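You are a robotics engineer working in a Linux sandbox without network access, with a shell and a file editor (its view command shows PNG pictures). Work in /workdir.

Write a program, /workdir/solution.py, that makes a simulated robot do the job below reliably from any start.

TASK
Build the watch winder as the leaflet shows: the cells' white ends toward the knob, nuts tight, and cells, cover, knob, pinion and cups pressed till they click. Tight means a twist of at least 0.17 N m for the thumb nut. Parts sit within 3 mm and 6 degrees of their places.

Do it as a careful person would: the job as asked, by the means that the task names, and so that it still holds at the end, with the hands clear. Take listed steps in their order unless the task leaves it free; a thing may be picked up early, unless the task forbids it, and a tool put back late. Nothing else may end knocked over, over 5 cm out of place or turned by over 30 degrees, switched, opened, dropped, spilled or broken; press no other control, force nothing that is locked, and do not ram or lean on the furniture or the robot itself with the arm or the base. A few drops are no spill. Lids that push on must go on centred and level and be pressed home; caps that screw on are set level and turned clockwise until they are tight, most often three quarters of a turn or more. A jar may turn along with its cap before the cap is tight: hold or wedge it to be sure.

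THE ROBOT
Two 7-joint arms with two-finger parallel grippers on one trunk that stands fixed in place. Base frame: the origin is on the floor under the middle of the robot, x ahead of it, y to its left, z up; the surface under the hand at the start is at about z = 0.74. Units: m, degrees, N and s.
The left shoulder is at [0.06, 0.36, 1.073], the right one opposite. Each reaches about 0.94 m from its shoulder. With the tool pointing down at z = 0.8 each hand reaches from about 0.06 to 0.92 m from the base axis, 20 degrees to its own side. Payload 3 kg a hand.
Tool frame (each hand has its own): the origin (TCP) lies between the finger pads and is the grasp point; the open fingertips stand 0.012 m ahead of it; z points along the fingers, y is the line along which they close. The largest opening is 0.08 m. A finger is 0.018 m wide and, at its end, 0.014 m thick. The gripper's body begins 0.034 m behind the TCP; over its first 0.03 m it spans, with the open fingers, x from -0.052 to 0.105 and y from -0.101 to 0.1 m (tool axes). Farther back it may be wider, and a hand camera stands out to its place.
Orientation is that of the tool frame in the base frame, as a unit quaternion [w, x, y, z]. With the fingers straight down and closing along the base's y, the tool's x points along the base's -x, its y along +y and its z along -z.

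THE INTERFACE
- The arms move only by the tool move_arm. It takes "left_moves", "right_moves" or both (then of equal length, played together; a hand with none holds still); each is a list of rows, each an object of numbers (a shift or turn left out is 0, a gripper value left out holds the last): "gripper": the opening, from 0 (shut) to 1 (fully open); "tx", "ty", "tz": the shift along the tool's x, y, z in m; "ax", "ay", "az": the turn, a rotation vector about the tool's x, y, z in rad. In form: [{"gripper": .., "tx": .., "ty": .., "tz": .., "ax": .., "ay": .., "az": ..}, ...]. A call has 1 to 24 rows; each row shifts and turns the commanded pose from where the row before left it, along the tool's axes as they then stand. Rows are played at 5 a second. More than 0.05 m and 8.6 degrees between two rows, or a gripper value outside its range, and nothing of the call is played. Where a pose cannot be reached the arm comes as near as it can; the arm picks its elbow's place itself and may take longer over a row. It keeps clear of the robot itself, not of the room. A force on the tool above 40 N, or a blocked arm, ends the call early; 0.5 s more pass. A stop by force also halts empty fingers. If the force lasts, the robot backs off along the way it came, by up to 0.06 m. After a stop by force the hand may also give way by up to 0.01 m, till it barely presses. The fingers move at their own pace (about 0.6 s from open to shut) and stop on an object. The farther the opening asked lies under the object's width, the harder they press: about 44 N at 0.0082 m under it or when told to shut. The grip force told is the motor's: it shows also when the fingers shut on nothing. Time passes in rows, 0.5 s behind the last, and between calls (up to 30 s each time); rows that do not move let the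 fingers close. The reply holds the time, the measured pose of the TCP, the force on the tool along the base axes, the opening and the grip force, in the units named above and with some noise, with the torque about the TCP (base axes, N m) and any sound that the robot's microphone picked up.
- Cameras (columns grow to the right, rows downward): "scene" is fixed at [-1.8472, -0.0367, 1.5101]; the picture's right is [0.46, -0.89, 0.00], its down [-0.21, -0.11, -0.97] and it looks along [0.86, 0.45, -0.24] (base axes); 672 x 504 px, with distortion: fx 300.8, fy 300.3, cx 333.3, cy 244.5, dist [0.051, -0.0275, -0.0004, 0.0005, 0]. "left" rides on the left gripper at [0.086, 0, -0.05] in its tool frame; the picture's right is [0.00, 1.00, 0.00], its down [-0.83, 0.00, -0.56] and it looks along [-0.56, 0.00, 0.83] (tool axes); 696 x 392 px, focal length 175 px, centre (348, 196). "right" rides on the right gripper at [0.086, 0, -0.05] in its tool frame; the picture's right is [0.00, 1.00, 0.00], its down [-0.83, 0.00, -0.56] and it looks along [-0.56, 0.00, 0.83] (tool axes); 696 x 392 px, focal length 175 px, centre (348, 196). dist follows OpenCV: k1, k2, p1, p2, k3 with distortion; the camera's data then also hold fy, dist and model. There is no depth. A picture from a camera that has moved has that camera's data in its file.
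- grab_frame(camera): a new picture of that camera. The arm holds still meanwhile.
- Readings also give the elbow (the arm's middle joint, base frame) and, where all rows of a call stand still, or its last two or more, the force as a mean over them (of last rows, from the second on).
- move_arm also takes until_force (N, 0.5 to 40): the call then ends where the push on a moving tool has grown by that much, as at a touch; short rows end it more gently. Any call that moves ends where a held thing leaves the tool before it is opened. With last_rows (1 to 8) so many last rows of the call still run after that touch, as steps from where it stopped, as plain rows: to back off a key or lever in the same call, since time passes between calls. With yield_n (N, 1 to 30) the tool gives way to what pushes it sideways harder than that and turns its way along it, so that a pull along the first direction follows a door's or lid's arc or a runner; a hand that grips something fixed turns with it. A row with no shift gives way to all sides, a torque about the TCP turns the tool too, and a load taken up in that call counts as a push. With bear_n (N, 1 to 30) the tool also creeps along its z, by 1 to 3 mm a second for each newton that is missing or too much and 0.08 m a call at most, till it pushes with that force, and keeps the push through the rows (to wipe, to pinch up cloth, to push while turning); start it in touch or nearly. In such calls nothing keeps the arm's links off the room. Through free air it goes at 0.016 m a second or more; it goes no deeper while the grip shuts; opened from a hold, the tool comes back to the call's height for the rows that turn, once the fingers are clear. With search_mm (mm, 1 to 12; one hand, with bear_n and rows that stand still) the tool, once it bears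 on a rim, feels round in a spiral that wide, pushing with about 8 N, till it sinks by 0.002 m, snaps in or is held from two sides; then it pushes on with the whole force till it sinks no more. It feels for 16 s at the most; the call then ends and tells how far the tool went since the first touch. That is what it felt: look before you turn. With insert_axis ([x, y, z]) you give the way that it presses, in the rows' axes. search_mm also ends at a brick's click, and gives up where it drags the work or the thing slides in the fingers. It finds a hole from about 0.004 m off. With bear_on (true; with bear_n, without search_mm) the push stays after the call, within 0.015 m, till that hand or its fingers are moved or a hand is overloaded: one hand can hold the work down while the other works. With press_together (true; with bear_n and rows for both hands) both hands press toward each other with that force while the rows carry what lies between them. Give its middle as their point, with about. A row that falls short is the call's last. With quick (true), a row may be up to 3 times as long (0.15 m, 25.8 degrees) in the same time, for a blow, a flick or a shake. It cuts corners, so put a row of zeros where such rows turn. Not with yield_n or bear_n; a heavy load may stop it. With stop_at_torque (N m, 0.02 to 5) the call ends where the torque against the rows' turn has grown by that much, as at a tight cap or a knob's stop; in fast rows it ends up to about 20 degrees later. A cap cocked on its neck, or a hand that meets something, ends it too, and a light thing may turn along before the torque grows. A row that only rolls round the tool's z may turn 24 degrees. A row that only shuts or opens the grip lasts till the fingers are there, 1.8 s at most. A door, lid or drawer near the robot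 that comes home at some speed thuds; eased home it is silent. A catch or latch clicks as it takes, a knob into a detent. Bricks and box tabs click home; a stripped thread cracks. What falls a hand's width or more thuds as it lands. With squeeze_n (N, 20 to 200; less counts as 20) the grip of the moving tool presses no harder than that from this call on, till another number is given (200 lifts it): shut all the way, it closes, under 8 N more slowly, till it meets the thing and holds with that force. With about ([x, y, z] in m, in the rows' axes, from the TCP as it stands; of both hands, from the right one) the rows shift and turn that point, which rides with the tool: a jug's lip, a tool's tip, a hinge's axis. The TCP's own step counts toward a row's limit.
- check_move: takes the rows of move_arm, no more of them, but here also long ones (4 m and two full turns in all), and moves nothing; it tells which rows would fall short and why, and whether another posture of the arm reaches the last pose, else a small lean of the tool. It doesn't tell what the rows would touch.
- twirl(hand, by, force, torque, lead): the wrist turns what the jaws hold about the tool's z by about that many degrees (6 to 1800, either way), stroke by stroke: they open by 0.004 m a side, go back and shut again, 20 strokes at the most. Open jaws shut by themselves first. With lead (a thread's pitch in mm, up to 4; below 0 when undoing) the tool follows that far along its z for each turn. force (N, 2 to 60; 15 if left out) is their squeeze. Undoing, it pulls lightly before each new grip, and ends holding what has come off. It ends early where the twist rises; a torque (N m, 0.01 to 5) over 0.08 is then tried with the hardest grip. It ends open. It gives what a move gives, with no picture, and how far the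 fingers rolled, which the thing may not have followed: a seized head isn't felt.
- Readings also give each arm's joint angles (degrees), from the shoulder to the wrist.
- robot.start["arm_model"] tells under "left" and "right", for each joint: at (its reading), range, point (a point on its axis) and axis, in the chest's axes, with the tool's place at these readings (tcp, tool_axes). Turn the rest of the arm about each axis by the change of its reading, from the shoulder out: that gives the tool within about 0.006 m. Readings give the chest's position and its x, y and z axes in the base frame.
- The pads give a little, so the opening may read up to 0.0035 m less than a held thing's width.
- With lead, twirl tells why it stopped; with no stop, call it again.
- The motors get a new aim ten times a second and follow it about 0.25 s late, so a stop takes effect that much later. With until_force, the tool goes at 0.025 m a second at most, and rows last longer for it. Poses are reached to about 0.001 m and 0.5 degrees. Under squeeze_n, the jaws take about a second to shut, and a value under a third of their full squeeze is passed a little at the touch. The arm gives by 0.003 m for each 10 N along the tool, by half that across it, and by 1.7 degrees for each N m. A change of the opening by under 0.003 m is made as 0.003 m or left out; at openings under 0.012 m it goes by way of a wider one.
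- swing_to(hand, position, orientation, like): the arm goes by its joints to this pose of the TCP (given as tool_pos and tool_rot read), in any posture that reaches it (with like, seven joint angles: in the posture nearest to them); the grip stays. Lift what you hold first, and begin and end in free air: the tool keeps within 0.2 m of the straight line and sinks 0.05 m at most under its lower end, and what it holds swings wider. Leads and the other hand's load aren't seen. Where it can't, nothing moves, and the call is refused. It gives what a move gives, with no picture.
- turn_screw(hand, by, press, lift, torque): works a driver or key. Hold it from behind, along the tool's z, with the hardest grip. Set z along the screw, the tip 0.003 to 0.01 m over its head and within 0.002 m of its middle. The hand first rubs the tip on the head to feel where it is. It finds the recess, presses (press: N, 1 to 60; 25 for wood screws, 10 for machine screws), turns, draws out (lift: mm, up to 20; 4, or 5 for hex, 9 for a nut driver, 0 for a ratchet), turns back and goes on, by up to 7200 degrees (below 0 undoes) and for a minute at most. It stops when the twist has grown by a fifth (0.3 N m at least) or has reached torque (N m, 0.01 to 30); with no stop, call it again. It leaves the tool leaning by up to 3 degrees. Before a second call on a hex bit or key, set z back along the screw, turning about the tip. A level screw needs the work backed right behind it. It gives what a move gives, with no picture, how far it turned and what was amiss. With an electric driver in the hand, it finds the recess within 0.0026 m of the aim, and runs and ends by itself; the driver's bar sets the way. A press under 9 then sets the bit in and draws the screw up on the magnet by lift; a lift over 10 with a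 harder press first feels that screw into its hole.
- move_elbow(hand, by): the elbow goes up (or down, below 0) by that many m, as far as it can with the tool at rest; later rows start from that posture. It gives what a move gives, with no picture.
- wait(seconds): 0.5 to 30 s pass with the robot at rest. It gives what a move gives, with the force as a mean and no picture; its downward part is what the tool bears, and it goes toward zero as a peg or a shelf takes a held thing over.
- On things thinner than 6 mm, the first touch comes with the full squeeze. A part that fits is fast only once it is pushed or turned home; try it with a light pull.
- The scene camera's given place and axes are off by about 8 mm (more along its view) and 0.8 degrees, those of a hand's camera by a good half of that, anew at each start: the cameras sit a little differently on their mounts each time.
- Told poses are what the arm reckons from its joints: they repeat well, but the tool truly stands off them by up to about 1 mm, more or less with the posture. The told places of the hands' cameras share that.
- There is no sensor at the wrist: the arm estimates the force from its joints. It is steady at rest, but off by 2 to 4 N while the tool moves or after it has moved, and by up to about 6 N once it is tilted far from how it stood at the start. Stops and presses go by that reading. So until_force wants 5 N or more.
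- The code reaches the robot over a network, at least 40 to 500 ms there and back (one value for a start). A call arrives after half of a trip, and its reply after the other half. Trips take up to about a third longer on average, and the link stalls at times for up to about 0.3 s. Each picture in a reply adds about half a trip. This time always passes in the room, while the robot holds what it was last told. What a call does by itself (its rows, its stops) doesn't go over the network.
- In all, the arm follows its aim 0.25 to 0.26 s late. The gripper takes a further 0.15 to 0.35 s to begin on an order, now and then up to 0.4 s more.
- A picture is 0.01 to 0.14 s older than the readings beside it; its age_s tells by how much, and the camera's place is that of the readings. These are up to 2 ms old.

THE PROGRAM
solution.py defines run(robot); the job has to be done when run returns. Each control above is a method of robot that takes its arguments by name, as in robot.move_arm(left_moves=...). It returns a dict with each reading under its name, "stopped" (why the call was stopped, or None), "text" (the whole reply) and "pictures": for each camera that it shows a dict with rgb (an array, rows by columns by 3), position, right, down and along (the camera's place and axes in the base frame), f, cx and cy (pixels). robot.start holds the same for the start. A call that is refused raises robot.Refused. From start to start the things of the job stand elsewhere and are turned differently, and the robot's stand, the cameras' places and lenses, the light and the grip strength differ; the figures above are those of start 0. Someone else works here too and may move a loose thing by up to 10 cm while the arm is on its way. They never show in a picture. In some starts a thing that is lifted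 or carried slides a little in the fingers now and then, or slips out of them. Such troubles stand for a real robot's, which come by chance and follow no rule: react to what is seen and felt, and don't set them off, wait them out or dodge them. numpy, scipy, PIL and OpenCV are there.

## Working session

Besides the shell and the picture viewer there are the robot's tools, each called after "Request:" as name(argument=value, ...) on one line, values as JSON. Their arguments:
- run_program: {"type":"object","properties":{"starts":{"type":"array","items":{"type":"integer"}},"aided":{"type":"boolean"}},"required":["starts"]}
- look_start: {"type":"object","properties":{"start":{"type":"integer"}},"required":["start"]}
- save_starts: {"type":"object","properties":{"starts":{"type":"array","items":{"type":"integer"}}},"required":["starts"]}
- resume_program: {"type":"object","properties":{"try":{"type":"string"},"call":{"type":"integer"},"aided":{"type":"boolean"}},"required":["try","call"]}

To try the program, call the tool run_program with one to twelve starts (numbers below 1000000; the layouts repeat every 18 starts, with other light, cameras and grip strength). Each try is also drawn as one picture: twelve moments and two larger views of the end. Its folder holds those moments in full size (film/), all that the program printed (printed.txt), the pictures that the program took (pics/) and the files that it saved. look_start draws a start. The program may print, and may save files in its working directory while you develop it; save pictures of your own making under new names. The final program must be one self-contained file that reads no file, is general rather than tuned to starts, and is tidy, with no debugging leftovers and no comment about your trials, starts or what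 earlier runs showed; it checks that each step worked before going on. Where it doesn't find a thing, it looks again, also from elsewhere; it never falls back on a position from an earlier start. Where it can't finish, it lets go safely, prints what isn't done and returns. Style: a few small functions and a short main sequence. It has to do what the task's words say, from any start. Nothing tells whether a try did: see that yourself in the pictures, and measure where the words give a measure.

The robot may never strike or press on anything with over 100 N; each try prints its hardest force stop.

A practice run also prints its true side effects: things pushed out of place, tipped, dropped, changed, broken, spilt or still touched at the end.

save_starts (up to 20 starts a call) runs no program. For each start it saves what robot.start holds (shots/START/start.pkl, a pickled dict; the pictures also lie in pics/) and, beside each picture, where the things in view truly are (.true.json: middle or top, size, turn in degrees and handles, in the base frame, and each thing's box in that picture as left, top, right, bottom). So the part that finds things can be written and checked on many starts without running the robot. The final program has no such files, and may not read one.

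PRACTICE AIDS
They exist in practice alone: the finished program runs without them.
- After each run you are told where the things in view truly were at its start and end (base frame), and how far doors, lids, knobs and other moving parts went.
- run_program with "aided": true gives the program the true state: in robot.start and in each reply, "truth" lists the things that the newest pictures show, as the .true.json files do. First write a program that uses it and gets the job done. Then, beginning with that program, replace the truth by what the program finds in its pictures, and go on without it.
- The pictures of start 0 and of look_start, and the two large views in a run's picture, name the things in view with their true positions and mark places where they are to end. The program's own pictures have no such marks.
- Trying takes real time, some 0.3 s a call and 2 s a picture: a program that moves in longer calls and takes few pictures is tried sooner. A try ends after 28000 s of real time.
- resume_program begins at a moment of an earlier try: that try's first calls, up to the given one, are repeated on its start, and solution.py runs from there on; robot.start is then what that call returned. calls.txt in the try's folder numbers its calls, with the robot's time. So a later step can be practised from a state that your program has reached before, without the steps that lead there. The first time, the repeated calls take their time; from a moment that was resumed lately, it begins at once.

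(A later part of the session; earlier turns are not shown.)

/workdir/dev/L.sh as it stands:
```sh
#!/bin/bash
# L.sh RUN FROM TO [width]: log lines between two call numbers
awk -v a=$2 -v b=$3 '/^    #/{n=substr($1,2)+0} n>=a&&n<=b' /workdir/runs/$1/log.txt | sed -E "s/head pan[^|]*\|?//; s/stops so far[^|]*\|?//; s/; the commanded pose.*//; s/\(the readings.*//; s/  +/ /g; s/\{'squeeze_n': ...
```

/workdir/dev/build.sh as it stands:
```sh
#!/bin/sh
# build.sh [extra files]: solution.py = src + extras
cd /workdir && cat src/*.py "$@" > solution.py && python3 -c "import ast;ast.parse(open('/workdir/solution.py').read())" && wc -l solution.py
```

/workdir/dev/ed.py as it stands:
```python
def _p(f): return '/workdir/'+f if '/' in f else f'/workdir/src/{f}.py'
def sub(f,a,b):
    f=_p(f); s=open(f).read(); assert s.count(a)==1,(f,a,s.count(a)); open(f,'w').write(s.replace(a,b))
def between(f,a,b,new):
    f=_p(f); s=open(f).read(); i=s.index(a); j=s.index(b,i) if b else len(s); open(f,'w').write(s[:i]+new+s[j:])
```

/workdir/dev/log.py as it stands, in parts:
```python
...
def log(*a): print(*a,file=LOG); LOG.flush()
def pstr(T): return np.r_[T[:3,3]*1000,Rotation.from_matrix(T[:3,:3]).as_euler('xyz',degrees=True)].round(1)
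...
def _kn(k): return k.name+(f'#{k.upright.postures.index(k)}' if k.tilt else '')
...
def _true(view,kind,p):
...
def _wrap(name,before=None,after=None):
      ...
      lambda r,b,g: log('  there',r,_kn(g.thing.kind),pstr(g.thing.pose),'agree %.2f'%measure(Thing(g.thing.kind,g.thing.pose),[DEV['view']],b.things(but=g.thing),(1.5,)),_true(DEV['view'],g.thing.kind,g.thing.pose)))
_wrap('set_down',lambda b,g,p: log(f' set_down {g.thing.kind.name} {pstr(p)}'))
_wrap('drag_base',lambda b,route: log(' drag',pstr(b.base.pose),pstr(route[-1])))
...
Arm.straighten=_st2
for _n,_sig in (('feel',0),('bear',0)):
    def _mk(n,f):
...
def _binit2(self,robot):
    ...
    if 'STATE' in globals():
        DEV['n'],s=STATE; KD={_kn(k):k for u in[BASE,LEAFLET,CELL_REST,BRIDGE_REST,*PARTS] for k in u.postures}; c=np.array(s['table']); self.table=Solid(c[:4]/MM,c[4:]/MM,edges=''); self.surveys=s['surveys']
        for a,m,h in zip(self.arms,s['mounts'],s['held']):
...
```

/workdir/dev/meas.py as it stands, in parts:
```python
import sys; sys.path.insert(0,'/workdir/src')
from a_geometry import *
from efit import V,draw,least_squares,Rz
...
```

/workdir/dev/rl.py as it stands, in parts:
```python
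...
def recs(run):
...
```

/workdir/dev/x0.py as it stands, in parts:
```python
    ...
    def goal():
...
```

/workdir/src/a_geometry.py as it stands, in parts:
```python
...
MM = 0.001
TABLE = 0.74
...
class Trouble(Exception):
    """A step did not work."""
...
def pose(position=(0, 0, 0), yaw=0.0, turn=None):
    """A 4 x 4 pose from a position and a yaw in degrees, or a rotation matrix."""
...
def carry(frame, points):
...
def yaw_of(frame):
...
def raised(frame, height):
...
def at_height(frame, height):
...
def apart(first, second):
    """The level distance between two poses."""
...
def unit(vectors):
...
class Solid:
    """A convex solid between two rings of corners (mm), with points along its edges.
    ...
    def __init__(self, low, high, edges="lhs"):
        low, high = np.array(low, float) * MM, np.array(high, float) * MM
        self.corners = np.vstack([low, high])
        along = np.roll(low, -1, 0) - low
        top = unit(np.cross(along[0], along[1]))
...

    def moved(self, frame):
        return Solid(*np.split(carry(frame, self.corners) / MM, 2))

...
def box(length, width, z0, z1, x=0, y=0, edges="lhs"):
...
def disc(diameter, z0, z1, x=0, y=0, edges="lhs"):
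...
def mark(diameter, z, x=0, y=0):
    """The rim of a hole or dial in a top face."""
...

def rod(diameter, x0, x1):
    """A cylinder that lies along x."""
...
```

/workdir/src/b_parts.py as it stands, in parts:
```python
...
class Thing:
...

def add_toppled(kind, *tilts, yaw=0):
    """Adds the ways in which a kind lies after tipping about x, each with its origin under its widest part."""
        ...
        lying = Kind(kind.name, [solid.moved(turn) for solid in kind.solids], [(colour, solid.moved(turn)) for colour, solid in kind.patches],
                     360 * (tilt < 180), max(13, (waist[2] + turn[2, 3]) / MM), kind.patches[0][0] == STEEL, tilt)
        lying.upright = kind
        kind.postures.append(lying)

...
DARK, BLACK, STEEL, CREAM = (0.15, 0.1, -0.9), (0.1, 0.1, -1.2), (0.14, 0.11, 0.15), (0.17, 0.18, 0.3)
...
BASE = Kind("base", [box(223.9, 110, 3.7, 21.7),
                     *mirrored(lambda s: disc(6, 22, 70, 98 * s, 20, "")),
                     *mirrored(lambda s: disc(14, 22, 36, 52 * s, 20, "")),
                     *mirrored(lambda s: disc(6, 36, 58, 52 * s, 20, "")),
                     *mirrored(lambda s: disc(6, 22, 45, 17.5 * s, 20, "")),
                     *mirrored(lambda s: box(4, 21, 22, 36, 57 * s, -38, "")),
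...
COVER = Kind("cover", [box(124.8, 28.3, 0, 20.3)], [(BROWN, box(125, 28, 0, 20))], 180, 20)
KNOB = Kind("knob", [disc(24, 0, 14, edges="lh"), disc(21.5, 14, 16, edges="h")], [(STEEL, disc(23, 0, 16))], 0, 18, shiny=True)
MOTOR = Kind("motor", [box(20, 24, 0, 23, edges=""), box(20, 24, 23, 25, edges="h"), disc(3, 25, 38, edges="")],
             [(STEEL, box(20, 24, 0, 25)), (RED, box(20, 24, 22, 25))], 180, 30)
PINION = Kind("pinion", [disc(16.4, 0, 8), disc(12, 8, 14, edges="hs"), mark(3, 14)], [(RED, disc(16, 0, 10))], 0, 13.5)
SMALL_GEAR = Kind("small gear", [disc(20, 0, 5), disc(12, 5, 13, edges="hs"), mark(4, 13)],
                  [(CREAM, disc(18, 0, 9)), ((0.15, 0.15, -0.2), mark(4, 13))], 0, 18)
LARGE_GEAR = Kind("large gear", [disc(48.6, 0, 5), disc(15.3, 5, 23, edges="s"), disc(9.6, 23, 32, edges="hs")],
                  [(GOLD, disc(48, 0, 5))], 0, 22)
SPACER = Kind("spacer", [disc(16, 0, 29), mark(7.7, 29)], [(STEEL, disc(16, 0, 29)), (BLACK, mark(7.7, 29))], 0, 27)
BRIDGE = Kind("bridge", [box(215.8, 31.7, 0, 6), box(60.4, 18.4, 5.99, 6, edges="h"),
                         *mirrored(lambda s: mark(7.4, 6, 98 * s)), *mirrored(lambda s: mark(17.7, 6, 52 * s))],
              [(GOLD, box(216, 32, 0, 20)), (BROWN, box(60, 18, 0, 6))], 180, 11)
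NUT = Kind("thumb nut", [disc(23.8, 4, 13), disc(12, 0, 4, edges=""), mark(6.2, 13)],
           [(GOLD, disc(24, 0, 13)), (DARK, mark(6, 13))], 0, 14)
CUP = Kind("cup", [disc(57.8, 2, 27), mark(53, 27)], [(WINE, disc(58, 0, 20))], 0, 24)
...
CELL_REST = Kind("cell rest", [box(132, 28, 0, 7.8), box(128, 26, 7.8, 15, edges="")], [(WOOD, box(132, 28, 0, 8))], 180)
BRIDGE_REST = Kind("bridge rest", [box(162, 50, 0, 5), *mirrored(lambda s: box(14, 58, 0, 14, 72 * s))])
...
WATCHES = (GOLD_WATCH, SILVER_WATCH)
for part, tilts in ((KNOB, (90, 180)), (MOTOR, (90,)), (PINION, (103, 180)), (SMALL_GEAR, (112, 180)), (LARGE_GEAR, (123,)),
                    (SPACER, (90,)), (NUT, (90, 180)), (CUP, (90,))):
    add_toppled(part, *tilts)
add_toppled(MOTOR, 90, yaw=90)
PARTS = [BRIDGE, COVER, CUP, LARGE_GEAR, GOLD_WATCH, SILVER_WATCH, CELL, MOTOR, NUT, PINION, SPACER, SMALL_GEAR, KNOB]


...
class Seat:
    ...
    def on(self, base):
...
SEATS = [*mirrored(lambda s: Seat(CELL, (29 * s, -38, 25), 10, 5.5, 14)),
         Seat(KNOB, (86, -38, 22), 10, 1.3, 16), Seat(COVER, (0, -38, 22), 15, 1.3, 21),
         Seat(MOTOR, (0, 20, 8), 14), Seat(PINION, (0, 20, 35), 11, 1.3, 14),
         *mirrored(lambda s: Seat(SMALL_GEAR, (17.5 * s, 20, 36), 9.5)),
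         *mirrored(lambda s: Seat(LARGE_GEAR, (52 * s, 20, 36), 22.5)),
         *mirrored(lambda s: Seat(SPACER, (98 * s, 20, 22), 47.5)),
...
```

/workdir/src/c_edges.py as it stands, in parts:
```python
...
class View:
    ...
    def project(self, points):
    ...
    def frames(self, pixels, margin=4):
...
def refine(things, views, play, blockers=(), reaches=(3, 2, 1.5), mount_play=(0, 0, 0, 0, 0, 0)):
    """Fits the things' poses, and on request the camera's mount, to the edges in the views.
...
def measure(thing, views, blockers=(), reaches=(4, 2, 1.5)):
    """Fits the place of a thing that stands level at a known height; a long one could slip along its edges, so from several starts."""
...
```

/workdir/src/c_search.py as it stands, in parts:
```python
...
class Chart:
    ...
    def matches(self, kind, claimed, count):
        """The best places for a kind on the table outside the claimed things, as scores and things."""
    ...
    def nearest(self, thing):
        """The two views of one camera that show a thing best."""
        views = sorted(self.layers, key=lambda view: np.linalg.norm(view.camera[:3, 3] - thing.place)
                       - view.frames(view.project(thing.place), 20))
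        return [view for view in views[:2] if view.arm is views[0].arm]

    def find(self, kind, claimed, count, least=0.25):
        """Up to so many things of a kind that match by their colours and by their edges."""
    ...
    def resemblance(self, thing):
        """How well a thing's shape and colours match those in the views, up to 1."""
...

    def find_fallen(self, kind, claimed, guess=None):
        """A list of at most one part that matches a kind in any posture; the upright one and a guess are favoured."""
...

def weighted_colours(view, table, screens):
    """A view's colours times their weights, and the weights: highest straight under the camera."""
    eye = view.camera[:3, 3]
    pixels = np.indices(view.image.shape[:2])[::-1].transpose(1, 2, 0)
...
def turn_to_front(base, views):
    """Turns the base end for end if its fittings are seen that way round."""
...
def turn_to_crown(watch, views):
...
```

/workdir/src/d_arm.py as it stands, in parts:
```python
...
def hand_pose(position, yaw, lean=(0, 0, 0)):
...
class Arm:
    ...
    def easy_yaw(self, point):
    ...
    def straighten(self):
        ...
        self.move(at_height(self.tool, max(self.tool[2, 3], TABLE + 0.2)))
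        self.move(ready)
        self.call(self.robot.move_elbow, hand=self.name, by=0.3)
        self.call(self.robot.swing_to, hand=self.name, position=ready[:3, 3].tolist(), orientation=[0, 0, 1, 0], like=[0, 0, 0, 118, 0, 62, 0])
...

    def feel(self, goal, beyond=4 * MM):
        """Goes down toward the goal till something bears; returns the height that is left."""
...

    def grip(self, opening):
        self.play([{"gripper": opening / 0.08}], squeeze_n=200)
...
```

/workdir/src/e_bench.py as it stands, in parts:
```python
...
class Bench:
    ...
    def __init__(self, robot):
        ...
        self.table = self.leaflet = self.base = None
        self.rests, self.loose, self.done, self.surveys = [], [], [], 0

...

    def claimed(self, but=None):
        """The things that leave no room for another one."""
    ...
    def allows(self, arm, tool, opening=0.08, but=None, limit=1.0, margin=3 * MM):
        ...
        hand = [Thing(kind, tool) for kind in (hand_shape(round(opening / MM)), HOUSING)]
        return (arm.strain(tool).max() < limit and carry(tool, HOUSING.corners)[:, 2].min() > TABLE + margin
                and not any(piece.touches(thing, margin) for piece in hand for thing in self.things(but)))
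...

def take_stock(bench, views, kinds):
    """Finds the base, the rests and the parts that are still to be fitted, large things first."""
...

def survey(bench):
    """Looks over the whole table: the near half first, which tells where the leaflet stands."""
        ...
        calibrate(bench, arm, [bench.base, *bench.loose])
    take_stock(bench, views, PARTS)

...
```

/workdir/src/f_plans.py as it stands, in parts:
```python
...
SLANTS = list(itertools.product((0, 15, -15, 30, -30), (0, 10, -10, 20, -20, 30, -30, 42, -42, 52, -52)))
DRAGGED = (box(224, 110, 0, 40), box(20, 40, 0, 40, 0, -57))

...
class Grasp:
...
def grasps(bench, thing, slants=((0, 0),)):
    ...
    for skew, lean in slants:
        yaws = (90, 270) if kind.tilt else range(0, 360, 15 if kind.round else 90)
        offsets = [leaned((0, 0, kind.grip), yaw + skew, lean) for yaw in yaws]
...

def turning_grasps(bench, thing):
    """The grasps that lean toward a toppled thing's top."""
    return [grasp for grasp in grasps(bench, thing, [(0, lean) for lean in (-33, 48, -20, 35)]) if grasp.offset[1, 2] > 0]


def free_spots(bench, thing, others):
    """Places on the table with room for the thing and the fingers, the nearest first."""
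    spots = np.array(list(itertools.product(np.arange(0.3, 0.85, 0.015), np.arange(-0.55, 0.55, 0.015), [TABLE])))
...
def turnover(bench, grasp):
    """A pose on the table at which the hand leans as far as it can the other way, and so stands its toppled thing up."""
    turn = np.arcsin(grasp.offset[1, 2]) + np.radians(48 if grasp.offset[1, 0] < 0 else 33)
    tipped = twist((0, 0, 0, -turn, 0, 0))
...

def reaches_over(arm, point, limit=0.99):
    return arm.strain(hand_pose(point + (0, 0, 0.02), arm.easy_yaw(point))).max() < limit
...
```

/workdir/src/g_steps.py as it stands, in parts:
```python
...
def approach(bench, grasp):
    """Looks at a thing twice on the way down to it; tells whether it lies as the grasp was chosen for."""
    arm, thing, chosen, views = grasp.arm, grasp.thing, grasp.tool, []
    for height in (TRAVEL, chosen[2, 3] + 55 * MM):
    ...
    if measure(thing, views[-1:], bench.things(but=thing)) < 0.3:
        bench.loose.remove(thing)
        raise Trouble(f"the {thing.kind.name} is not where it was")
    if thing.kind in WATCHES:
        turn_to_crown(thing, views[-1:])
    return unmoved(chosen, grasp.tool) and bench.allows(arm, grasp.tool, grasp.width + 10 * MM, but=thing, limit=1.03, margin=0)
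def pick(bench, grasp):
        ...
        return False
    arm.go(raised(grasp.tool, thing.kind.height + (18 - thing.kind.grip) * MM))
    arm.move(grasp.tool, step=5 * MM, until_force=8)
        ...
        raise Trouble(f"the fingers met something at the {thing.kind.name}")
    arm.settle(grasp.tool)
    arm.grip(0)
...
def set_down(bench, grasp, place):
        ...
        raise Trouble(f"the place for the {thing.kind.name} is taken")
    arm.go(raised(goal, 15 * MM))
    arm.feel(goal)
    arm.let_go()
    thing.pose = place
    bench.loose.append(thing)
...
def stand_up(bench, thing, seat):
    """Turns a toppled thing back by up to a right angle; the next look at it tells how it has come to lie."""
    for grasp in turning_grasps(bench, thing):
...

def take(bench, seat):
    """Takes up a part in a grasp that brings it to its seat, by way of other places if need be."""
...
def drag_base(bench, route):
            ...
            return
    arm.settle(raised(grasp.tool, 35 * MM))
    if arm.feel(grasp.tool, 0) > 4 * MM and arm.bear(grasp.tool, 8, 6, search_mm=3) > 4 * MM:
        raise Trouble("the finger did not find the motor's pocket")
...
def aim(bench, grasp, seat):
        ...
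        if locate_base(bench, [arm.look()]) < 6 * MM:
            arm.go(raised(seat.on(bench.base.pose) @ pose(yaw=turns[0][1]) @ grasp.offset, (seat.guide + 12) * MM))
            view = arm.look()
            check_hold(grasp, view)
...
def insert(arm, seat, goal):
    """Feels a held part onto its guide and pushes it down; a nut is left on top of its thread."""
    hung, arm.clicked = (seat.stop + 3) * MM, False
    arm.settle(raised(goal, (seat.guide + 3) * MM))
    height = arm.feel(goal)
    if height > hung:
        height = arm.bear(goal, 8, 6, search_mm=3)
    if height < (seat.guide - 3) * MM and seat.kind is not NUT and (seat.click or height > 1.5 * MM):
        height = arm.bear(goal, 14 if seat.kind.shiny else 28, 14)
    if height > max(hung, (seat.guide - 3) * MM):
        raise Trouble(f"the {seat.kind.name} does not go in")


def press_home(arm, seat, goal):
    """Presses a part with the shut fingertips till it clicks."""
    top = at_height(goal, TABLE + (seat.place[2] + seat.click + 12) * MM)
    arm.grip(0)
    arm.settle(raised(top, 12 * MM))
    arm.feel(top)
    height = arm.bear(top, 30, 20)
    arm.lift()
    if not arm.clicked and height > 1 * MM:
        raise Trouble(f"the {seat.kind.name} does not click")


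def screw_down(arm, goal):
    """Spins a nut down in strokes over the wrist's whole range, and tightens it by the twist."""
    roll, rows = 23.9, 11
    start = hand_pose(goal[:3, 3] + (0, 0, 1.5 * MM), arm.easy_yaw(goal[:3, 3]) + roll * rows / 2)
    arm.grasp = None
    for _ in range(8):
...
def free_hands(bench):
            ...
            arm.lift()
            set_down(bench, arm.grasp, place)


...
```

```bash
cd /workdir; dev/L.sh 028_start14 346 364 260; dev/L.sh 025_start8 76 80 260;  dev/L.sh 025_start13 135 140 260
```

```text
 #346 545.0 l 1 [673.4 4.2 799.7] yaw -87.2 lean 0.2 j [-6, 62, 48, 84, -51, 57, -32] F [0, 0, 0] w 27.2 g 40.6 
 #347 545.8 l 1 [673.3 4.1 800.8] yaw -87.7 lean 0.4 j [-5, 62, 48, 83, -51, 58, -32] F [-1, -1, -1] w 27.2 g 40.6 
 #348 546.7 l 1 [672. 3.1 799.6] yaw -87.2 lean 0.2 j [-6, 62, 48, 84, -51, 57, -32] F [-1, 0, 0] w 27.2 g 41.0 
 #349 548.4 l 11{'until_force': 6} [672.4 3.1 795.6] yaw -87.2 lean 0.2 j [-5, 63, 48, 83, -51, 57, -32] F [-2, -1, 0] w 27.5 g 40.4 stopped in row 5 (left hand): TOUCH
 feel() h 13.4 off [-0.7 -0.7] click False
 #350 551.4 l 6{'bear_n': 8, 'search_mm': 3} [672.4 1. 788.7] yaw -87.2 lean 1.8 j [-3, 63, 46, 82, -52, 58, -31] F [-2, 0, 3] w 27.2 g 41.0 went: [-0.0001, -0.002, -0.0057] | stopped in row 6 (left hand): it sank and bears again, or is held from two sides
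 bear(8, 6){'search_mm': 3} h 6.5 off [-0.7 -2.8] click False
 #351 554.8 l 14{'bear_n': 28} [672.7 0.9 788.7] yaw -87.1 lean 1.9 j [-3, 63, 46, 82, -52, 58, -31] F [-11, 6, 28] w 27.2 g 41.4 
 bear(28, 14) h 6.5 off [-0.4 -2.9] click False
 #352 556.5 l 1 [673. 0.7 788.6] yaw -87.2 lean 1.9 j [-3, 63, 46, 82, -52, 58, -31] F [-1, 1, 0] w 34.2 g 0.0 
 #353 558.0 l 4 [672.8 1.2 804.6] yaw -87.2 lean 1.9 j [-4, 61, 46, 83, -50, 58, -32] F [-2, 0, 0] w 34.2 g 0.0 
 #354 559.3 l 1 [672.8 1.4 804.5] yaw -87.2 lean 1.9 j [-4, 61, 46, 83, -50, 58, -32] F [-2, 0, 0] w 0.0 g 28.1 
 #355 560.1 l 1 [673.1 3.5 808. ] yaw -87.2 lean 0.2 j [-5, 61, 47, 84, -50, 58, -33] F [-2, 0, 1] w 0.0 g 29.1 
 #356 561.0 l 1 [673.8 4.2 806.4] yaw -87.6 lean 0.2 j [-5, 61, 47, 84, -50, 57, -33] F [-3, 0, 3] w 0.0 g 29.1 
 #357 561.8 l 1 [672.4 4.1 807.3] yaw -87.6 lean 0.2 j [-5, 61, 47, 84, -50, 57, -33] F [-2, -1, 1] w 0.0 g 29.3 
 #358 562.7 l 1 [673.6 3.9 806.2] yaw -87.6 lean 0.4 j [-5, 61, 47, 83, -49, 58, -33] F [-2, -1, -1] w 0.0 g 29.2 
 #359 563.5 l 1 [672.7 3.5 807.1] yaw -87.6 lean 0.2 j [-5, 61, 47, 84, -50, 57, -33] F [-3, -2, -1] w 0.0 g 29.3 
 #360 565.0 l 9{'until_force': 6} [673.1 3.4 804.4] yaw -87.6 lean 0.2 j [-5, 61, 47, 84, -50, 57, -33] F [-2, 1, 2] w 0.0 g 28.9 stopped in row 4 (left hand): TOUCH
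 feel() h 9.4 off [-0. -0.4] click False
 #361 567.4 l 20{'bear_n': 30} [672.8 3.1 796.6] yaw -87.4 lean 0.4 j [-4, 62, 46, 84, -50, 56, -32] F [-2, -2, 0] w 0.0 g 0.1 heard: snap | stopped in row 9 (left hand): the force on the tool passed its limit at 110 N 
 bear(30, 20) h 1.6 off [-0.3 -0.7] click True
 #362 568.8 l 4 [674.3 3. 825.4] yaw -87.4 lean 0.5 j [-5, 59, 47, 84, -48, 58, -33] F [-1, -2, -2] w 0.0 g 0.1 
FIT 4 motor call 362 clock 569 real 893
 approach motor left [607.5 374.3 740. 0. 0. 109.8] lean 0 strain [0.18 0. 0. 0. ]
 #363 569.9 l 2 [674.6 2.8 890.5] yaw -87.4 lean 0.5 j [-7, 53, 50, 85, -44, 62, -35] F [-1, 0, 0] w 0.0 g 0.0 
 #364 572.5 l 10 [607.1 373.8 890.9] yaw -70.3 lean 0.2 j [-60, 30, 59, 126, -37, 44, -47] F [-2, -1, 0] w 33.9 g 0.0 
 #76 138.6 r 1 [ 527.8 -155.4 792. ] yaw 85.5 lean 0.4 j [-22, 34, 41, 131, -47, 31, -29] F [-2, 2, -1] w 13.0 g 31.4 
 #77 140.6 r 9{'until_force': 6} [ 527.5 -155.2 783.7] yaw 85.5 lean 0.4 j [-21, 35, 40, 130, -48, 30, -28] F [-1, 1, -1] w 13.0 g 31.0 stopped in row 7 (right hand): TOUCH
 feel() h 4.7 off [-0.2 0.9] click False
 #78 142.7 r 14{'bear_n': 28} [ 527.2 -155. 777.4] yaw 85.7 lean 0.3 j [-20, 36, 39, 130, -49, 30, -28] F [-4, 0, 2] w 12.9 g 31.1 heard: snap | stopped in row 8 (right hand): the force on the tool passed its limit at 53 N 
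 bear(28, 14) h -1.6 off [-0.5 1.1] click True
 #79 144.3 r 1 [ 527.2 -155.1 777.4] yaw 85.7 lean 0.3 j [-20, 36, 39, 130, -49, 30, -28] F [0, 1, -1] w 19.9 g 0.1 
 #80 145.7 r 4 [ 528. -155. 806.7] yaw 85.5 lean 0.3 j [-24, 32, 43, 132, -44, 32, -31] F [-1, 1, -1] w 19.9 g 0.0 
 #135 278.5 l 9{'until_force': 6} [677.2 36.3 783. ] yaw -73.0 lean 0.0 j [18, 49, 11, 89, -13, 43, -38] F [0, -1, 0] w 12.9 g 42.2 stopped in row 7 (left hand): TOUCH
 feel() h 5.3 off [0.1 0. ] click False
 #136 282.6 l 14{'bear_n': 28} [677.4 36. 777.2] yaw -73.0 lean 0.3 j [18, 50, 11, 89, -13, 42, -38] F [-12, 7, 27] w 12.9 g 42.2 heard: snap
 bear(28, 14) h -0.5 off [ 0.3 -0.3] click True
 #137 285.1 l 1 [677.3 36.2 777.3] yaw -73.0 lean 0.0 j [18, 50, 11, 89, -13, 42, -38] F [1, -1, 0] w 19.9 g 0.0 
 #138 286.6 l 4 [677. 36.2 773.9] yaw -73.0 lean 0.0 j [18, 50, 11, 89, -13, 42, -38] F [1, -1, 2] w 19.9 g 0.2 stopped in row 2 (left hand): the force on the tool passed its limit at 40 N 
 #139 289.4 l 9 [676.9 36.1 807.3] yaw -73.0 lean 0.0 j [18, 46, 12, 90, -12, 44, -38] F [0, 0, -1] w 19.9 g 0.0 
 #140 look left
 SEATED cell click True agree 0.73 [-0.6 0.2 0.9 -0.1 -0.6 -0.2] true [-0.3 -0.2 0. ] h 14 dyaw -0 tilt 0
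FIT 2 knob call 140 clock 289 real 514
 approach knob right [ 578.1 -204.4 740. 0. 0. 0. ] lean 0 strain [0.01 0.01 0. ]
```

```bash
cd /workdir; grep -l 'did not close on the bridge' runs/028_*/log.txt; for f in $(grep -l 'did not close on the bridge' runs/028_*/log.txt); do r=$(basename $(dirname $f)); dev/L.sh $r 0 9999 210 | grep -B22 -m1 'did not close on the bridge' | grep -v ' 1 \[' ; dev/L.sh $r 0 9999 210 | grep -B4 -m1 'did not close on the bridge'; done; python3 - <<'E'
import sys; sys.path.insert(0,'dev')
from rl import *
R=recs('028_start16'); r=R[max(n for n in R if n<=327)]
for t in r['truth']:
    if t['name'] in('speed knob','cell'): print(t)
E
```

```text
runs/028_start11/log.txt
runs/028_start12/log.txt
 approach bridge left [615. 185. 740. 0. 0. 120.] lean 0 strain [0.02 0. 0.16 0. ]
 #963 1667.2 l 3 [614.4 185.5 890.2] yaw -60.0 lean 0.1 j [-9, 23, 27, 120, -16, 41, -32] F [3, 1, -1] w 42.5 g 0.0 
 #965 look left
 there False bridge [527.1 113.2 754. 0. 0. 89.8] agree 0.46 true [-18.2 2. -14. ] h 6 dyaw 0 tilt 0
 approach bridge left [527.1 113.2 754. 0. 0. 89.8] lean 0 strain [0.11 0. 0.07 0. ]
 #966 1671.9 l 4 [527.5 112.8 889.9] yaw -90.2 lean 0.5 j [-9, 16, 36, 132, -17, 36, -51] F [5, 0, -2] w 42.5 g 0.0 
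 #967 look left
 #968 1674.6 l 2 [526.1 111.4 889.4] yaw -90.5 lean 0.3 j [-9, 16, 36, 131, -16, 37, -51] F [3, 1, -3] w 42.5 g 0.1 
 #969 1675.8 l 2 [525.7 111.2 820.7] yaw -90.5 lean 0.2 j [-4, 26, 30, 130, -26, 29, -44] F [4, 0, 2] w 42.5 g 0.0 
 #970 look left
 there True bridge [526.4 111.4 754. 0. 0. 89.6] agree 0.36 true [-16.4 1.3 -14. ] h 6 dyaw 0 tilt 0
 #971 1680.1 l 2 [526.8 111.4 777.3] yaw -90.5 lean 0.3 j [0, 32, 25, 128, -31, 25, -41] F [3, 0, 0] w 42.5 g 0.2 
 #972 1681.5 l 3{'until_force': 8} [526.8 111.8 765.1] yaw -90.5 lean 0.3 j [1, 34, 23, 128, -32, 24, -40] F [3, 0, 3] w 42.5 g 0.0 
 #980 1690.9 l 4 [526.2 111.2 794.7] yaw -90.5 lean 0.3 j [-1, 29, 26, 129, -29, 27, -42] F [3, 0, -2] w 5.9 g 0.0 
 !fit: the fingers did not close on the bridge
 #977 1686.3 l 1 [526.5 111.2 765. ] yaw -90.5 lean 0.3 j [2, 34, 23, 128, -32, 24, -40] F [3, 1, -2] w 42.5 g 0.0 
 #978 1687.7 l 1 [526.6 111.2 765. ] yaw -90.5 lean 0.3 j [2, 34, 23, 128, -32, 24, -40] F [3, 1, -2] w 0.0 g 23.0 
 #979 1689.3 l 1 [526.6 111.2 765. ] yaw -90.5 lean 0.3 j [2, 34, 23, 128, -32, 24, -40] F [3, 1, -1] w 5.9 g 0.1 
 #980 1690.9 l 4 [526.2 111.2 794.7] yaw -90.5 lean 0.3 j [-1, 29, 26, 129, -29, 27, -42] F [3, 0, -2] w 5.9 g 0.0 
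 !fit: the fingers did not close on the bridge
 there False bridge [773.8 182.2 754. 0. 0. 89. ] agree 0.44 true [-12.1 -7.4 -14. ] h 6 dyaw 1 tilt 0
 approach bridge left [773.8 182.2 754. 0. 0. 89. ] lean 0 strain [0.21 0. 0.78 0. ]
 #937 1286.6 l 3 [774.1 181.2 890.2] yaw -91.1 lean 0.3 j [2, 46, 16, 78, -14, 58, -70] F [-1, -1, -1] w 41.6 g 0.0 
 #938 look left
 there False bridge [780.4 183.2 754. 0. 0. 89. ] agree 0.36 true [-13.1 -0.9 -14. ] h 6 dyaw 1 tilt 0
 approach bridge left [780.4 183.2 754. 0. 0. 89. ] lean 0 strain [0.21 0. 0.8 0. ]
 #940 look left
 #941 1290.8 l 2 [780.8 183.6 889.4] yaw -90.6 lean 0.4 j [3, 47, 16, 76, -14, 58, -70] F [0, -1, -1] w 41.6 g 0.0 
 #942 1291.8 l 2 [780.8 183.4 820.8] yaw -90.6 lean 0.3 j [3, 54, 15, 75, -15, 53, -70] F [-1, 1, -2] w 41.6 g 0.1 
 #943 look left
 there True bridge [781.7 185.6 754. 0. 0. 89.6] agree 0.36 true [-15.6 0.6 -14. ] h 6 dyaw 0 tilt 0
 #944 1296.4 l 2 [781.6 185.4 777.8] yaw -90.6 lean 0.1 j [4, 58, 14, 74, -15, 50, -70] F [-1, 0, 0] w 41.6 g 0.0 
 #945 1297.6 l 3{'until_force': 8} [781.8 185.9 764.3] yaw -90.6 lean 0.3 j [4, 60, 14, 73, -15, 49, -70] F [0, -1, 0] w 41.6 g 0.1 
 #953 1305.8 l 4 [781.7 185.6 795.1] yaw -90.2 lean 0.4 j [3, 57, 14, 74, -15, 52, -69] F [0, 0, -2] w 5.9 g 0.0 
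 !fit: the fingers did not close on the bridge
 #950 1301.4 l 1 [781.4 186. 764.6] yaw -90.2 lean 0.5 j [4, 60, 14, 72, -15, 50, -70] F [-2, 0, -1] w 41.6 g 0.1 
 #951 1303.3 l 1 [782. 185.5 764.8] yaw -90.2 lean 0.4 j [4, 60, 14, 72, -15, 50, -69] F [-2, 0, -1] w 0.0 g 27.1 
 #952 1304.5 l 1 [782.1 185.5 764.8] yaw -90.2 lean 0.4 j [4, 60, 14, 72, -15, 50, -69] F [-2, 0, 0] w 5.9 g 0.0 
 #953 1305.8 l 4 [781.7 185.6 795.1] yaw -90.2 lean 0.4 j [3, 57, 14, 74, -15, 52, -69] F [0, 0, -2] w 5.9 g 0.0 
 !fit: the fingers did not close on the bridge
{'name': 'cell', 'centre': [0.544, -0.17, 0.772], 'size': [0.05, 0.014, 0.014], 'yaw': 82.0, 'tilt': 56, 'foot_top_z': [0.762, 0.782]}
{'name': 'cell', 'centre': [0.553, -0.113, 0.772], 'size': [0.05, 0.014, 0.014], 'yaw': 81.0, 'tilt': 1, 'foot_top_z': [0.765, 0.779]}
{'name': 'speed knob', 'centre': [0.674, -0.312, 0.748], 'size': [0.024, 0.024, 0.016], 'yaw': 79.0, 'tilt': 180, 'foot_top_z': [0.74, 0.756]}
```

```bash
cd /workdir/dev; python3 o13.py 10 314 cover 10 381 cover 16 220 knob 16 327 knob 8 645 thumbnut 16 222 knob 16 330 knob 8 300 thumbnut
```

```text
(no output)
```

View /workdir/pics/a.png

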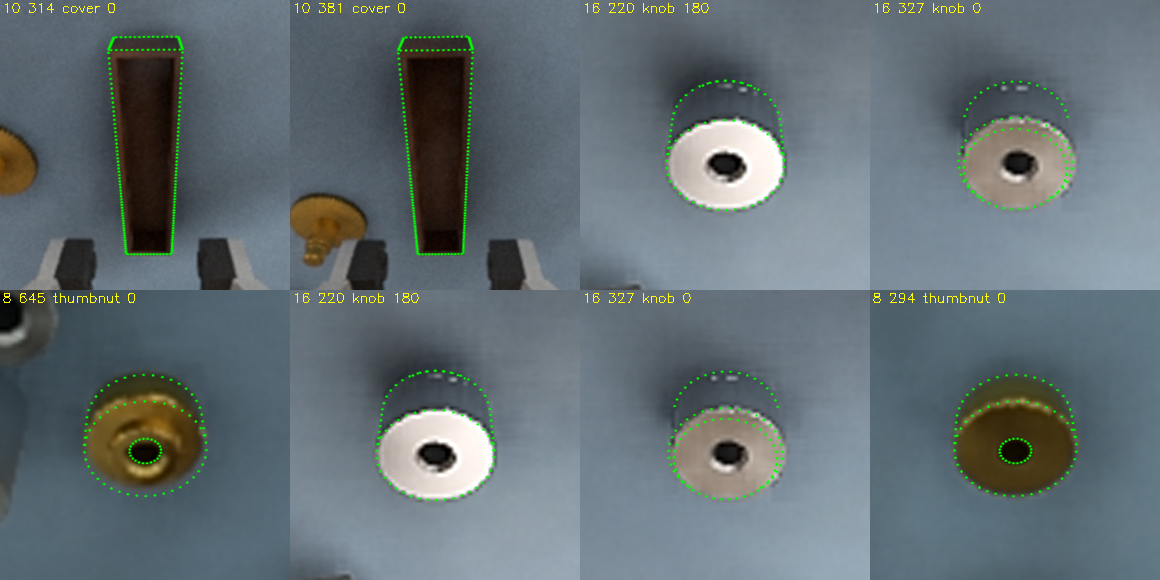

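```bash
cd /workdir && cp -r src /tmp/src_028 && python3 - <<'E'
import sys; sys.path.insert(0,'dev')
from ed import *
# ---- geometry
sub('a_geometry','''        self.corners = np.vstack([low, high])
''','''        self.corners, self.shown = np.vstack([low, high]), edges
''')
sub('a_geometry','return Solid(*np.split(carry(frame, self.corners) / MM, 2))','return Solid(*np.split(carry(frame, self.corners) / MM, 2), self.shown)')
sub('a_geometry','''def rod(''','''def bore(diameter):
    """The rim of a hole in the underside."""
    return disc(diameter, 0, 0.01, edges="l")


def rod(''')
# ---- parts
sub('b_parts','''                     360 * (tilt < 180), max(13, (waist[2] + turn[2, 3]) / MM), kind.patches[0][0] == STEEL, tilt)
''','''                     kind.period if tilt == 180 else period, max(15, (waist[2] + turn[2, 3]) / MM), kind.shiny, tilt)
''')
sub('b_parts','def add_toppled(kind, *tilts, yaw=0):','def add_toppled(kind, *tilts, yaw=0, period=360):')
sub('b_parts','''[disc(24, 0, 14, edges="lh"), disc(21.5, 14, 16, edges="h")]''','''[disc(24, 0, 14, edges="lh"), disc(21.5, 14, 16, edges="h"), bore(7)]''')
sub('b_parts','''disc(12, 8, 14, edges="hs"), mark(3, 14)]''','''disc(12, 8, 14, edges="hs"), mark(3, 14), bore(3)]''')
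sub('b_parts','''disc(12, 5, 13, edges="hs"), mark(4, 13)],''','''disc(12, 5, 13, edges="hs"), mark(4, 13), bore(4)],''')
sub('b_parts','''[disc(16, 0, 29), mark(7.7, 29)]''','''[disc(16, 0, 29), mark(7.7, 29), bore(7.7)]''')
sub('b_parts','''disc(12, 0, 4, edges=""), mark(6.2, 13)]''','''disc(12, 0, 4, edges="l"), mark(6.2, 13), bore(6.2)]''')
sub('b_parts','''[box(20, 24, 0, 23, edges=""), box(20, 24, 23, 25, edges="h")''','''[box(20, 24, 0, 23, edges=""), box(20, 24, 23, 25, edges="h")''')
between('b_parts','for part, tilts in','PARTS = ','''for part, tilts in ((KNOB, (90, 180)), (MOTOR, (90,)), (PINION, (103, 180)), (SMALL_GEAR, (112, 180)), (LARGE_GEAR, (123,)),
                    (NUT, (90, 180)), (CUP, (90, 180))):
    add_toppled(part, *tilts)
add_toppled(SPACER, 90, period=180)
add_toppled(MOTOR, 90, yaw=90)
''')
# ---- search
between('c_search','    def find_fallen','\n\ndef weighted_colours','''    def guesses(self, kind, claimed, count):
        """Fits of a kind in each of its postures at the likeliest places, as ratings and things, the best first."""
        trials = []
        for posture in kind.postures:
            middle = pose(posture.middle * (1, 1, 0))
            for _, spot in list(self.matches(posture, claimed, count)):
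                trials += [Thing(posture, at_height(spot.pose, height) @ middle @ pose(yaw=yaw) @ np.linalg.inv(middle))
                           for height in {TABLE, spot.place[2]} for yaw in range(0, posture.period if posture.tilt % 180 else 1, 20)]
        rated = [(refine([trial], self.nearest(trial), (4, 4, 0, 0, 0, 0 if trial.kind.round else 10), claimed, (8, 5, 3, 2, 1.5))
                  * self.resemblance(trial) ** 2, trial) for trial in trials]
        return sorted(rated, key=lambda pair: -pair[0])
''')
sub('c_search','''        """The two views of one camera that show a thing best."""''','''        """The views of one camera that show a thing best."""''')
sub('c_search','''        return [view for view in views[:2] if view.arm is views[0].arm]''','''        return [view for view in views[:4 if len(views) < 5 else 2] if view.arm is views[0].arm]''')
# ---- arm
between('d_arm','    def feel(','    def grip(','''    def sink(self, *stops):
        """Goes down slowly where something unseen might be met; a touch ends it."""
        self.follow(stops, step=5 * MM, until_force=8)
        if self.tool[2, 3] > stops[-1][2, 3] + 2.5 * MM:
            raise Trouble(f"the {self.name} hand met something on its way down")

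    def press(self, goal, force=6):
        """Goes down toward the goal till something bears with the force; returns the height that is left."""
        self.move(raised(goal, -(1 + force * 0.6) * MM), step=2 * MM, until_force=force)
        return self.tool[2, 3] - goal[2, 3]

    def wiggle(self, goal):
        """Feels round for the way into a hole; returns the height that is left."""
        self.play([{}] * 6, bear_n=8, search_mm=3)
        return self.tool[2, 3] - goal[2, 3]

''')
sub('d_arm','''        self.move(ready)
''','''        self.move(raised(ready, -0.04))
''')
# ---- bench
sub('e_bench','[:, 2].min() > TABLE + margin','[:, 2].min() > TABLE + 2.5 * MM')
between('e_bench','def take_stock','def survey','''def inspect(bench, thing):
    """Looks at a part closely from three sides and notes how it lies; tells whether it is there."""
    arm = min(bench.arms, key=lambda arm: arm.strain(hand_pose(thing.place, arm.easy_yaw(thing.place))).max())
    inward, views = unit((arm.shoulder - thing.place) * (1, 1, 0)), []
    for turn in (-100, 0, 100):
        tools = [hand_pose(thing.place + inward * back + (0, 0, height), arm.easy_yaw(thing.place) + turn)
                 for height in (0.07, 0.11, 0.16) for back in (0, 0.04, 0.08, 0.12)]
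        views += look_from(bench, arm, [tool for tool in tools if bench.allows(arm, tool, margin=15 * MM)][:1])
    bench.loose = [other for other in bench.loose if other is not thing]
    chart = bench.chart(views, thing.place[:2] - 0.07, thing.place[:2] + 0.07)
    found = [part for rating, part in chart.guesses(thing.kind.upright, bench.claimed(), 1)[:1] if rating > 0.03] if views else []
    bench.loose += found
    return bool(found)


def recover(bench, chart, kind):
    """Inspects the likeliest places for a missing part, till one of them holds it."""
    tried = []
    for _, guess in chart.guesses(kind, bench.claimed(), 3):
        if len(tried) < 3 and all(apart(guess.pose, other.pose) > 0.04 for other in tried):
            tried.append(guess)
            if inspect(bench, guess):
                return


def take_stock(bench, views, kinds):
    """Finds the base, the rests and the parts that are still to be fitted, large things first."""
    chart = bench.chart(views)
    if bench.done:
        locate_base(bench, views)
    else:
        found = chart.find(BASE, [bench.leaflet], 1, least=0.08)
        if not found:
            raise Trouble("the base is not to be seen")
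        bench.base = found[0]
        turn_to_front(bench.base, views)
    for thing in bench.loose:
        track(bench, thing, chart.nearest(thing))
    bench.rests = [rest for rest in bench.rests if rest.kind is BRIDGE_REST] + chart.find(CELL_REST, [bench.leaflet, bench.base], 1)
    for kind in kinds:
        if bench.missing(kind) and not bench.begun:
            bench.loose += chart.find(kind, bench.claimed(), bench.missing(kind))
    if not any(rest.kind is BRIDGE_REST for rest in bench.rests):
        bench.rests += [Thing(BRIDGE_REST, at_height(bridge.pose, TABLE)) for bridge in bench.parts(BRIDGE)]
    return chart


''')
between('e_bench','''    take_stock(bench, views, PARTS)''',None,'''    chart, bench.begun = take_stock(bench, views, PARTS), True
    for kind in PARTS:
        for _ in range(bench.missing(kind)):
            recover(bench, chart, kind)


def track(bench, thing, views):
    """Measures a loose thing anew, and searches round its place if it seems to have been moved."""
    others, trial = [*bench.things(but=thing), *bench.loads()], Thing(thing.kind, thing.pose)
    agreement = measure(trial, views, others)
    if agreement < 0.5:
        for found in bench.chart(views, thing.place[:2] - 0.15, thing.place[:2] + 0.15).find(thing.kind, bench.claimed(but=thing), 1):
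            if measure(found, views, others) > agreement + 0.1:
                trial, agreement = found, 1
    if agreement > 0.3:
        thing.pose = pose(trial.place, yaw_of(thing.pose if thing.kind.round else trial.pose))


def update_around(bench, view, place):
    for thing in bench.loose:
        if np.linalg.norm(thing.place - place) < 0.14 and view.frames(view.project(thing.place), 10):
            track(bench, thing, [view])
''')
sub('e_bench','''self.surveys = [], [], [], 0''','''self.surveys, self.begun = [], [], [], 0, False''')
sub('e_bench','''    def claimed(self''','''    def missing(self, kind):
        return sum(seat.kind is kind for seat in SEATS[len(self.done):]) - len(self.parts(kind))

    def claimed(self''')
# ---- plans
sub('f_plans','''        yaws = (90, 270) if kind.tilt else range(0, 360, 15 if kind.round else 90)''','''        yaws = range(0, 360, 15) if kind.round else (90, 270) if kind.tilt else range(0, 360, 90)''')
sub('f_plans','''DRAGGED = ''','''LEANS = (-35, 52)  # as far as the hand can lean either way with the fingertips at the table
DRAGGED = ''')
between('f_plans','def turning_grasps','def free_spots','''def turning_grasps(bench, thing):
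    """The grasps that lean toward a toppled thing's top, the widest turns first."""
    leans = LEANS if thing.kind.tilt == 180 else (*LEANS, -20, 37)
    return [grasp for grasp in grasps(bench, thing, [(0, lean) for lean in leans]) if thing.kind.period < 360 or grasp.offset[1, 2] > 0]


''')
between('f_plans','    turn = np.arcsin(grasp.offset','def reaches_over','''    tipped = leaned((0, 0, 15), 0, LEANS[int(grasp.offset[2, 0] < 0)]) @ np.linalg.inv(grasp.offset)
    return stopover(bench, grasp, tipped=raised(tipped, max(0, -carry(tipped, grasp.thing.kind.corners)[:, 2].min())))


''')
# ---- steps
between('g_steps','''    arm, thing, chosen, views''','''        bench.loose.remove(thing)
        raise''','''    arm, thing, chosen = grasp.arm, grasp.thing, grasp.tool
    for height in (TRAVEL, chosen[2, 3] + 55 * MM):
        bench.travel(arm, at_height(grasp.tool, height), opening=grasp.width + 10 * MM)
        view = arm.look()
        update_around(bench, view, thing.place)
        if not unmoved(chosen, grasp.tool):
            return False
    if measure(thing, [view], bench.things(but=thing)) < 0.3:
''')
sub('g_steps','turn_to_crown(thing, views[-1:])','turn_to_crown(thing, [view])')
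between('g_steps','    arm.go(raised(grasp.tool, thing.kind.height','    arm.settle(grasp.tool)','''    arm.sink(raised(grasp.tool, 35 * MM), grasp.tool)
''')
sub('g_steps','''    arm.go(raised(goal, 15 * MM))
    arm.feel(goal)
    arm.let_go()
''','''    arm.move(raised(goal, -0.5 * MM), step=4 * MM, until_force=6)
    if arm.tool[2, 3] > goal[2, 3] + 9 * MM:
        raise Trouble(f"the {thing.kind.name} met something on its way down")
    arm.let_go()
''')
between('g_steps','''    """Turns a toppled thing back''','def take(','''    """Turns a toppled thing back by about a right angle and looks how it has come to lie."""
    for grasp in turning_grasps(bench, thing):
        place = turnover(bench, grasp)
        if place is not None:
            if pick(bench, grasp):
                set_down(bench, grasp, place)
                inspect(bench, thing)
            return
    shift(bench, thing, seat)


''')
sub('g_steps','''    arm.settle(raised(grasp.tool, 35 * MM))
    if arm.feel(grasp.tool, 0) > 4 * MM and arm.bear(grasp.tool, 8, 6, search_mm=3) > 4 * MM:''','''    arm.settle(raised(grasp.tool, 35 * MM))
    if arm.press(raised(grasp.tool, 4 * MM)) > 0 and arm.wiggle(grasp.tool) > 4 * MM:''')
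sub('g_steps','''            arm.go(raised(seat.on(bench.base.pose) @ pose(yaw=turns[0][1]) @ grasp.offset, (seat.guide + 12) * MM))
''','''            arm.sink(raised(seat.on(bench.base.pose) @ pose(yaw=turns[0][1]) @ grasp.offset, (seat.guide + 12) * MM))
''')
between('g_steps','    hung, arm.clicked','def screw_down','''    hung, arm.clicked = (seat.stop + 3) * MM, False
    for aside in (0, 1, -1):
        arm.settle(raised(goal, (seat.guide + 3) * MM) @ pose((0, aside * MM, 0)))
        height = arm.press(goal)
        if height > hung:
            height = arm.wiggle(goal)
        if height < hung:
            break
    else:
        raise Trouble(f"the {seat.kind.name} does not go in")
    if seat.kind is not NUT and (seat.click or height > 1.5 * MM) and not arm.clicked:
        arm.press(goal, 12 if seat.kind.shiny else 24)


def press_home(arm, seat, goal):
    """Presses a part with the shut fingertips till it clicks."""
    top = at_height(goal, TABLE + (seat.place[2] + seat.click + 12) * MM)
    arm.grip(0)
    arm.settle(raised(top, 12 * MM))
    height = arm.press(top)
    if height < (seat.stop + 2) * MM:
        height = arm.press(top, 26)
    arm.lift()
    if not arm.clicked and height > 1 * MM:
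        raise Trouble(f"the {seat.kind.name} does not click")


''')
sub('g_steps','''            set_down(bench, arm.grasp, place)
''','''            thing = arm.grasp.thing
            set_down(bench, arm.grasp, place)
            inspect(bench, thing)
''')
# ---- log
sub('dev/log.py',"for _n,_sig in (('feel',0),('bear',0)):","for _n,_sig in (('press',0),('wiggle',0)):")
sub('dev/log.py',"self.surveys=s['surveys']","self.surveys=s['surveys']; self.begun=True")
sub('dev/log.py',"_wrap('set_down'","""def _insp0(b,t): DEV['i0']=DEV['n']; DEV['l0']=[x for x in b.loose if x is not t]
def _insp(r,b,t):
    f=[x for x in b.loose if x not in DEV['l0']]
    log(f" INSPECT {DEV['i0']} {DEV['n']} {_kn(t.kind)} {pstr(t.pose)[:2]} ->",*([_kn(f[0].kind),pstr(f[0].pose),_true(DEV['view'],t.kind,f[0].pose)] if f else ['nothing',_true(DEV['view'],t.kind,t.pose)]))
_wrap('inspect',_insp0,_insp)
_wrap('set_down'""")
E
grep -n "feel\|\.bear" src/*.py; dev/build.sh
```

```text
1333 solution.py
```

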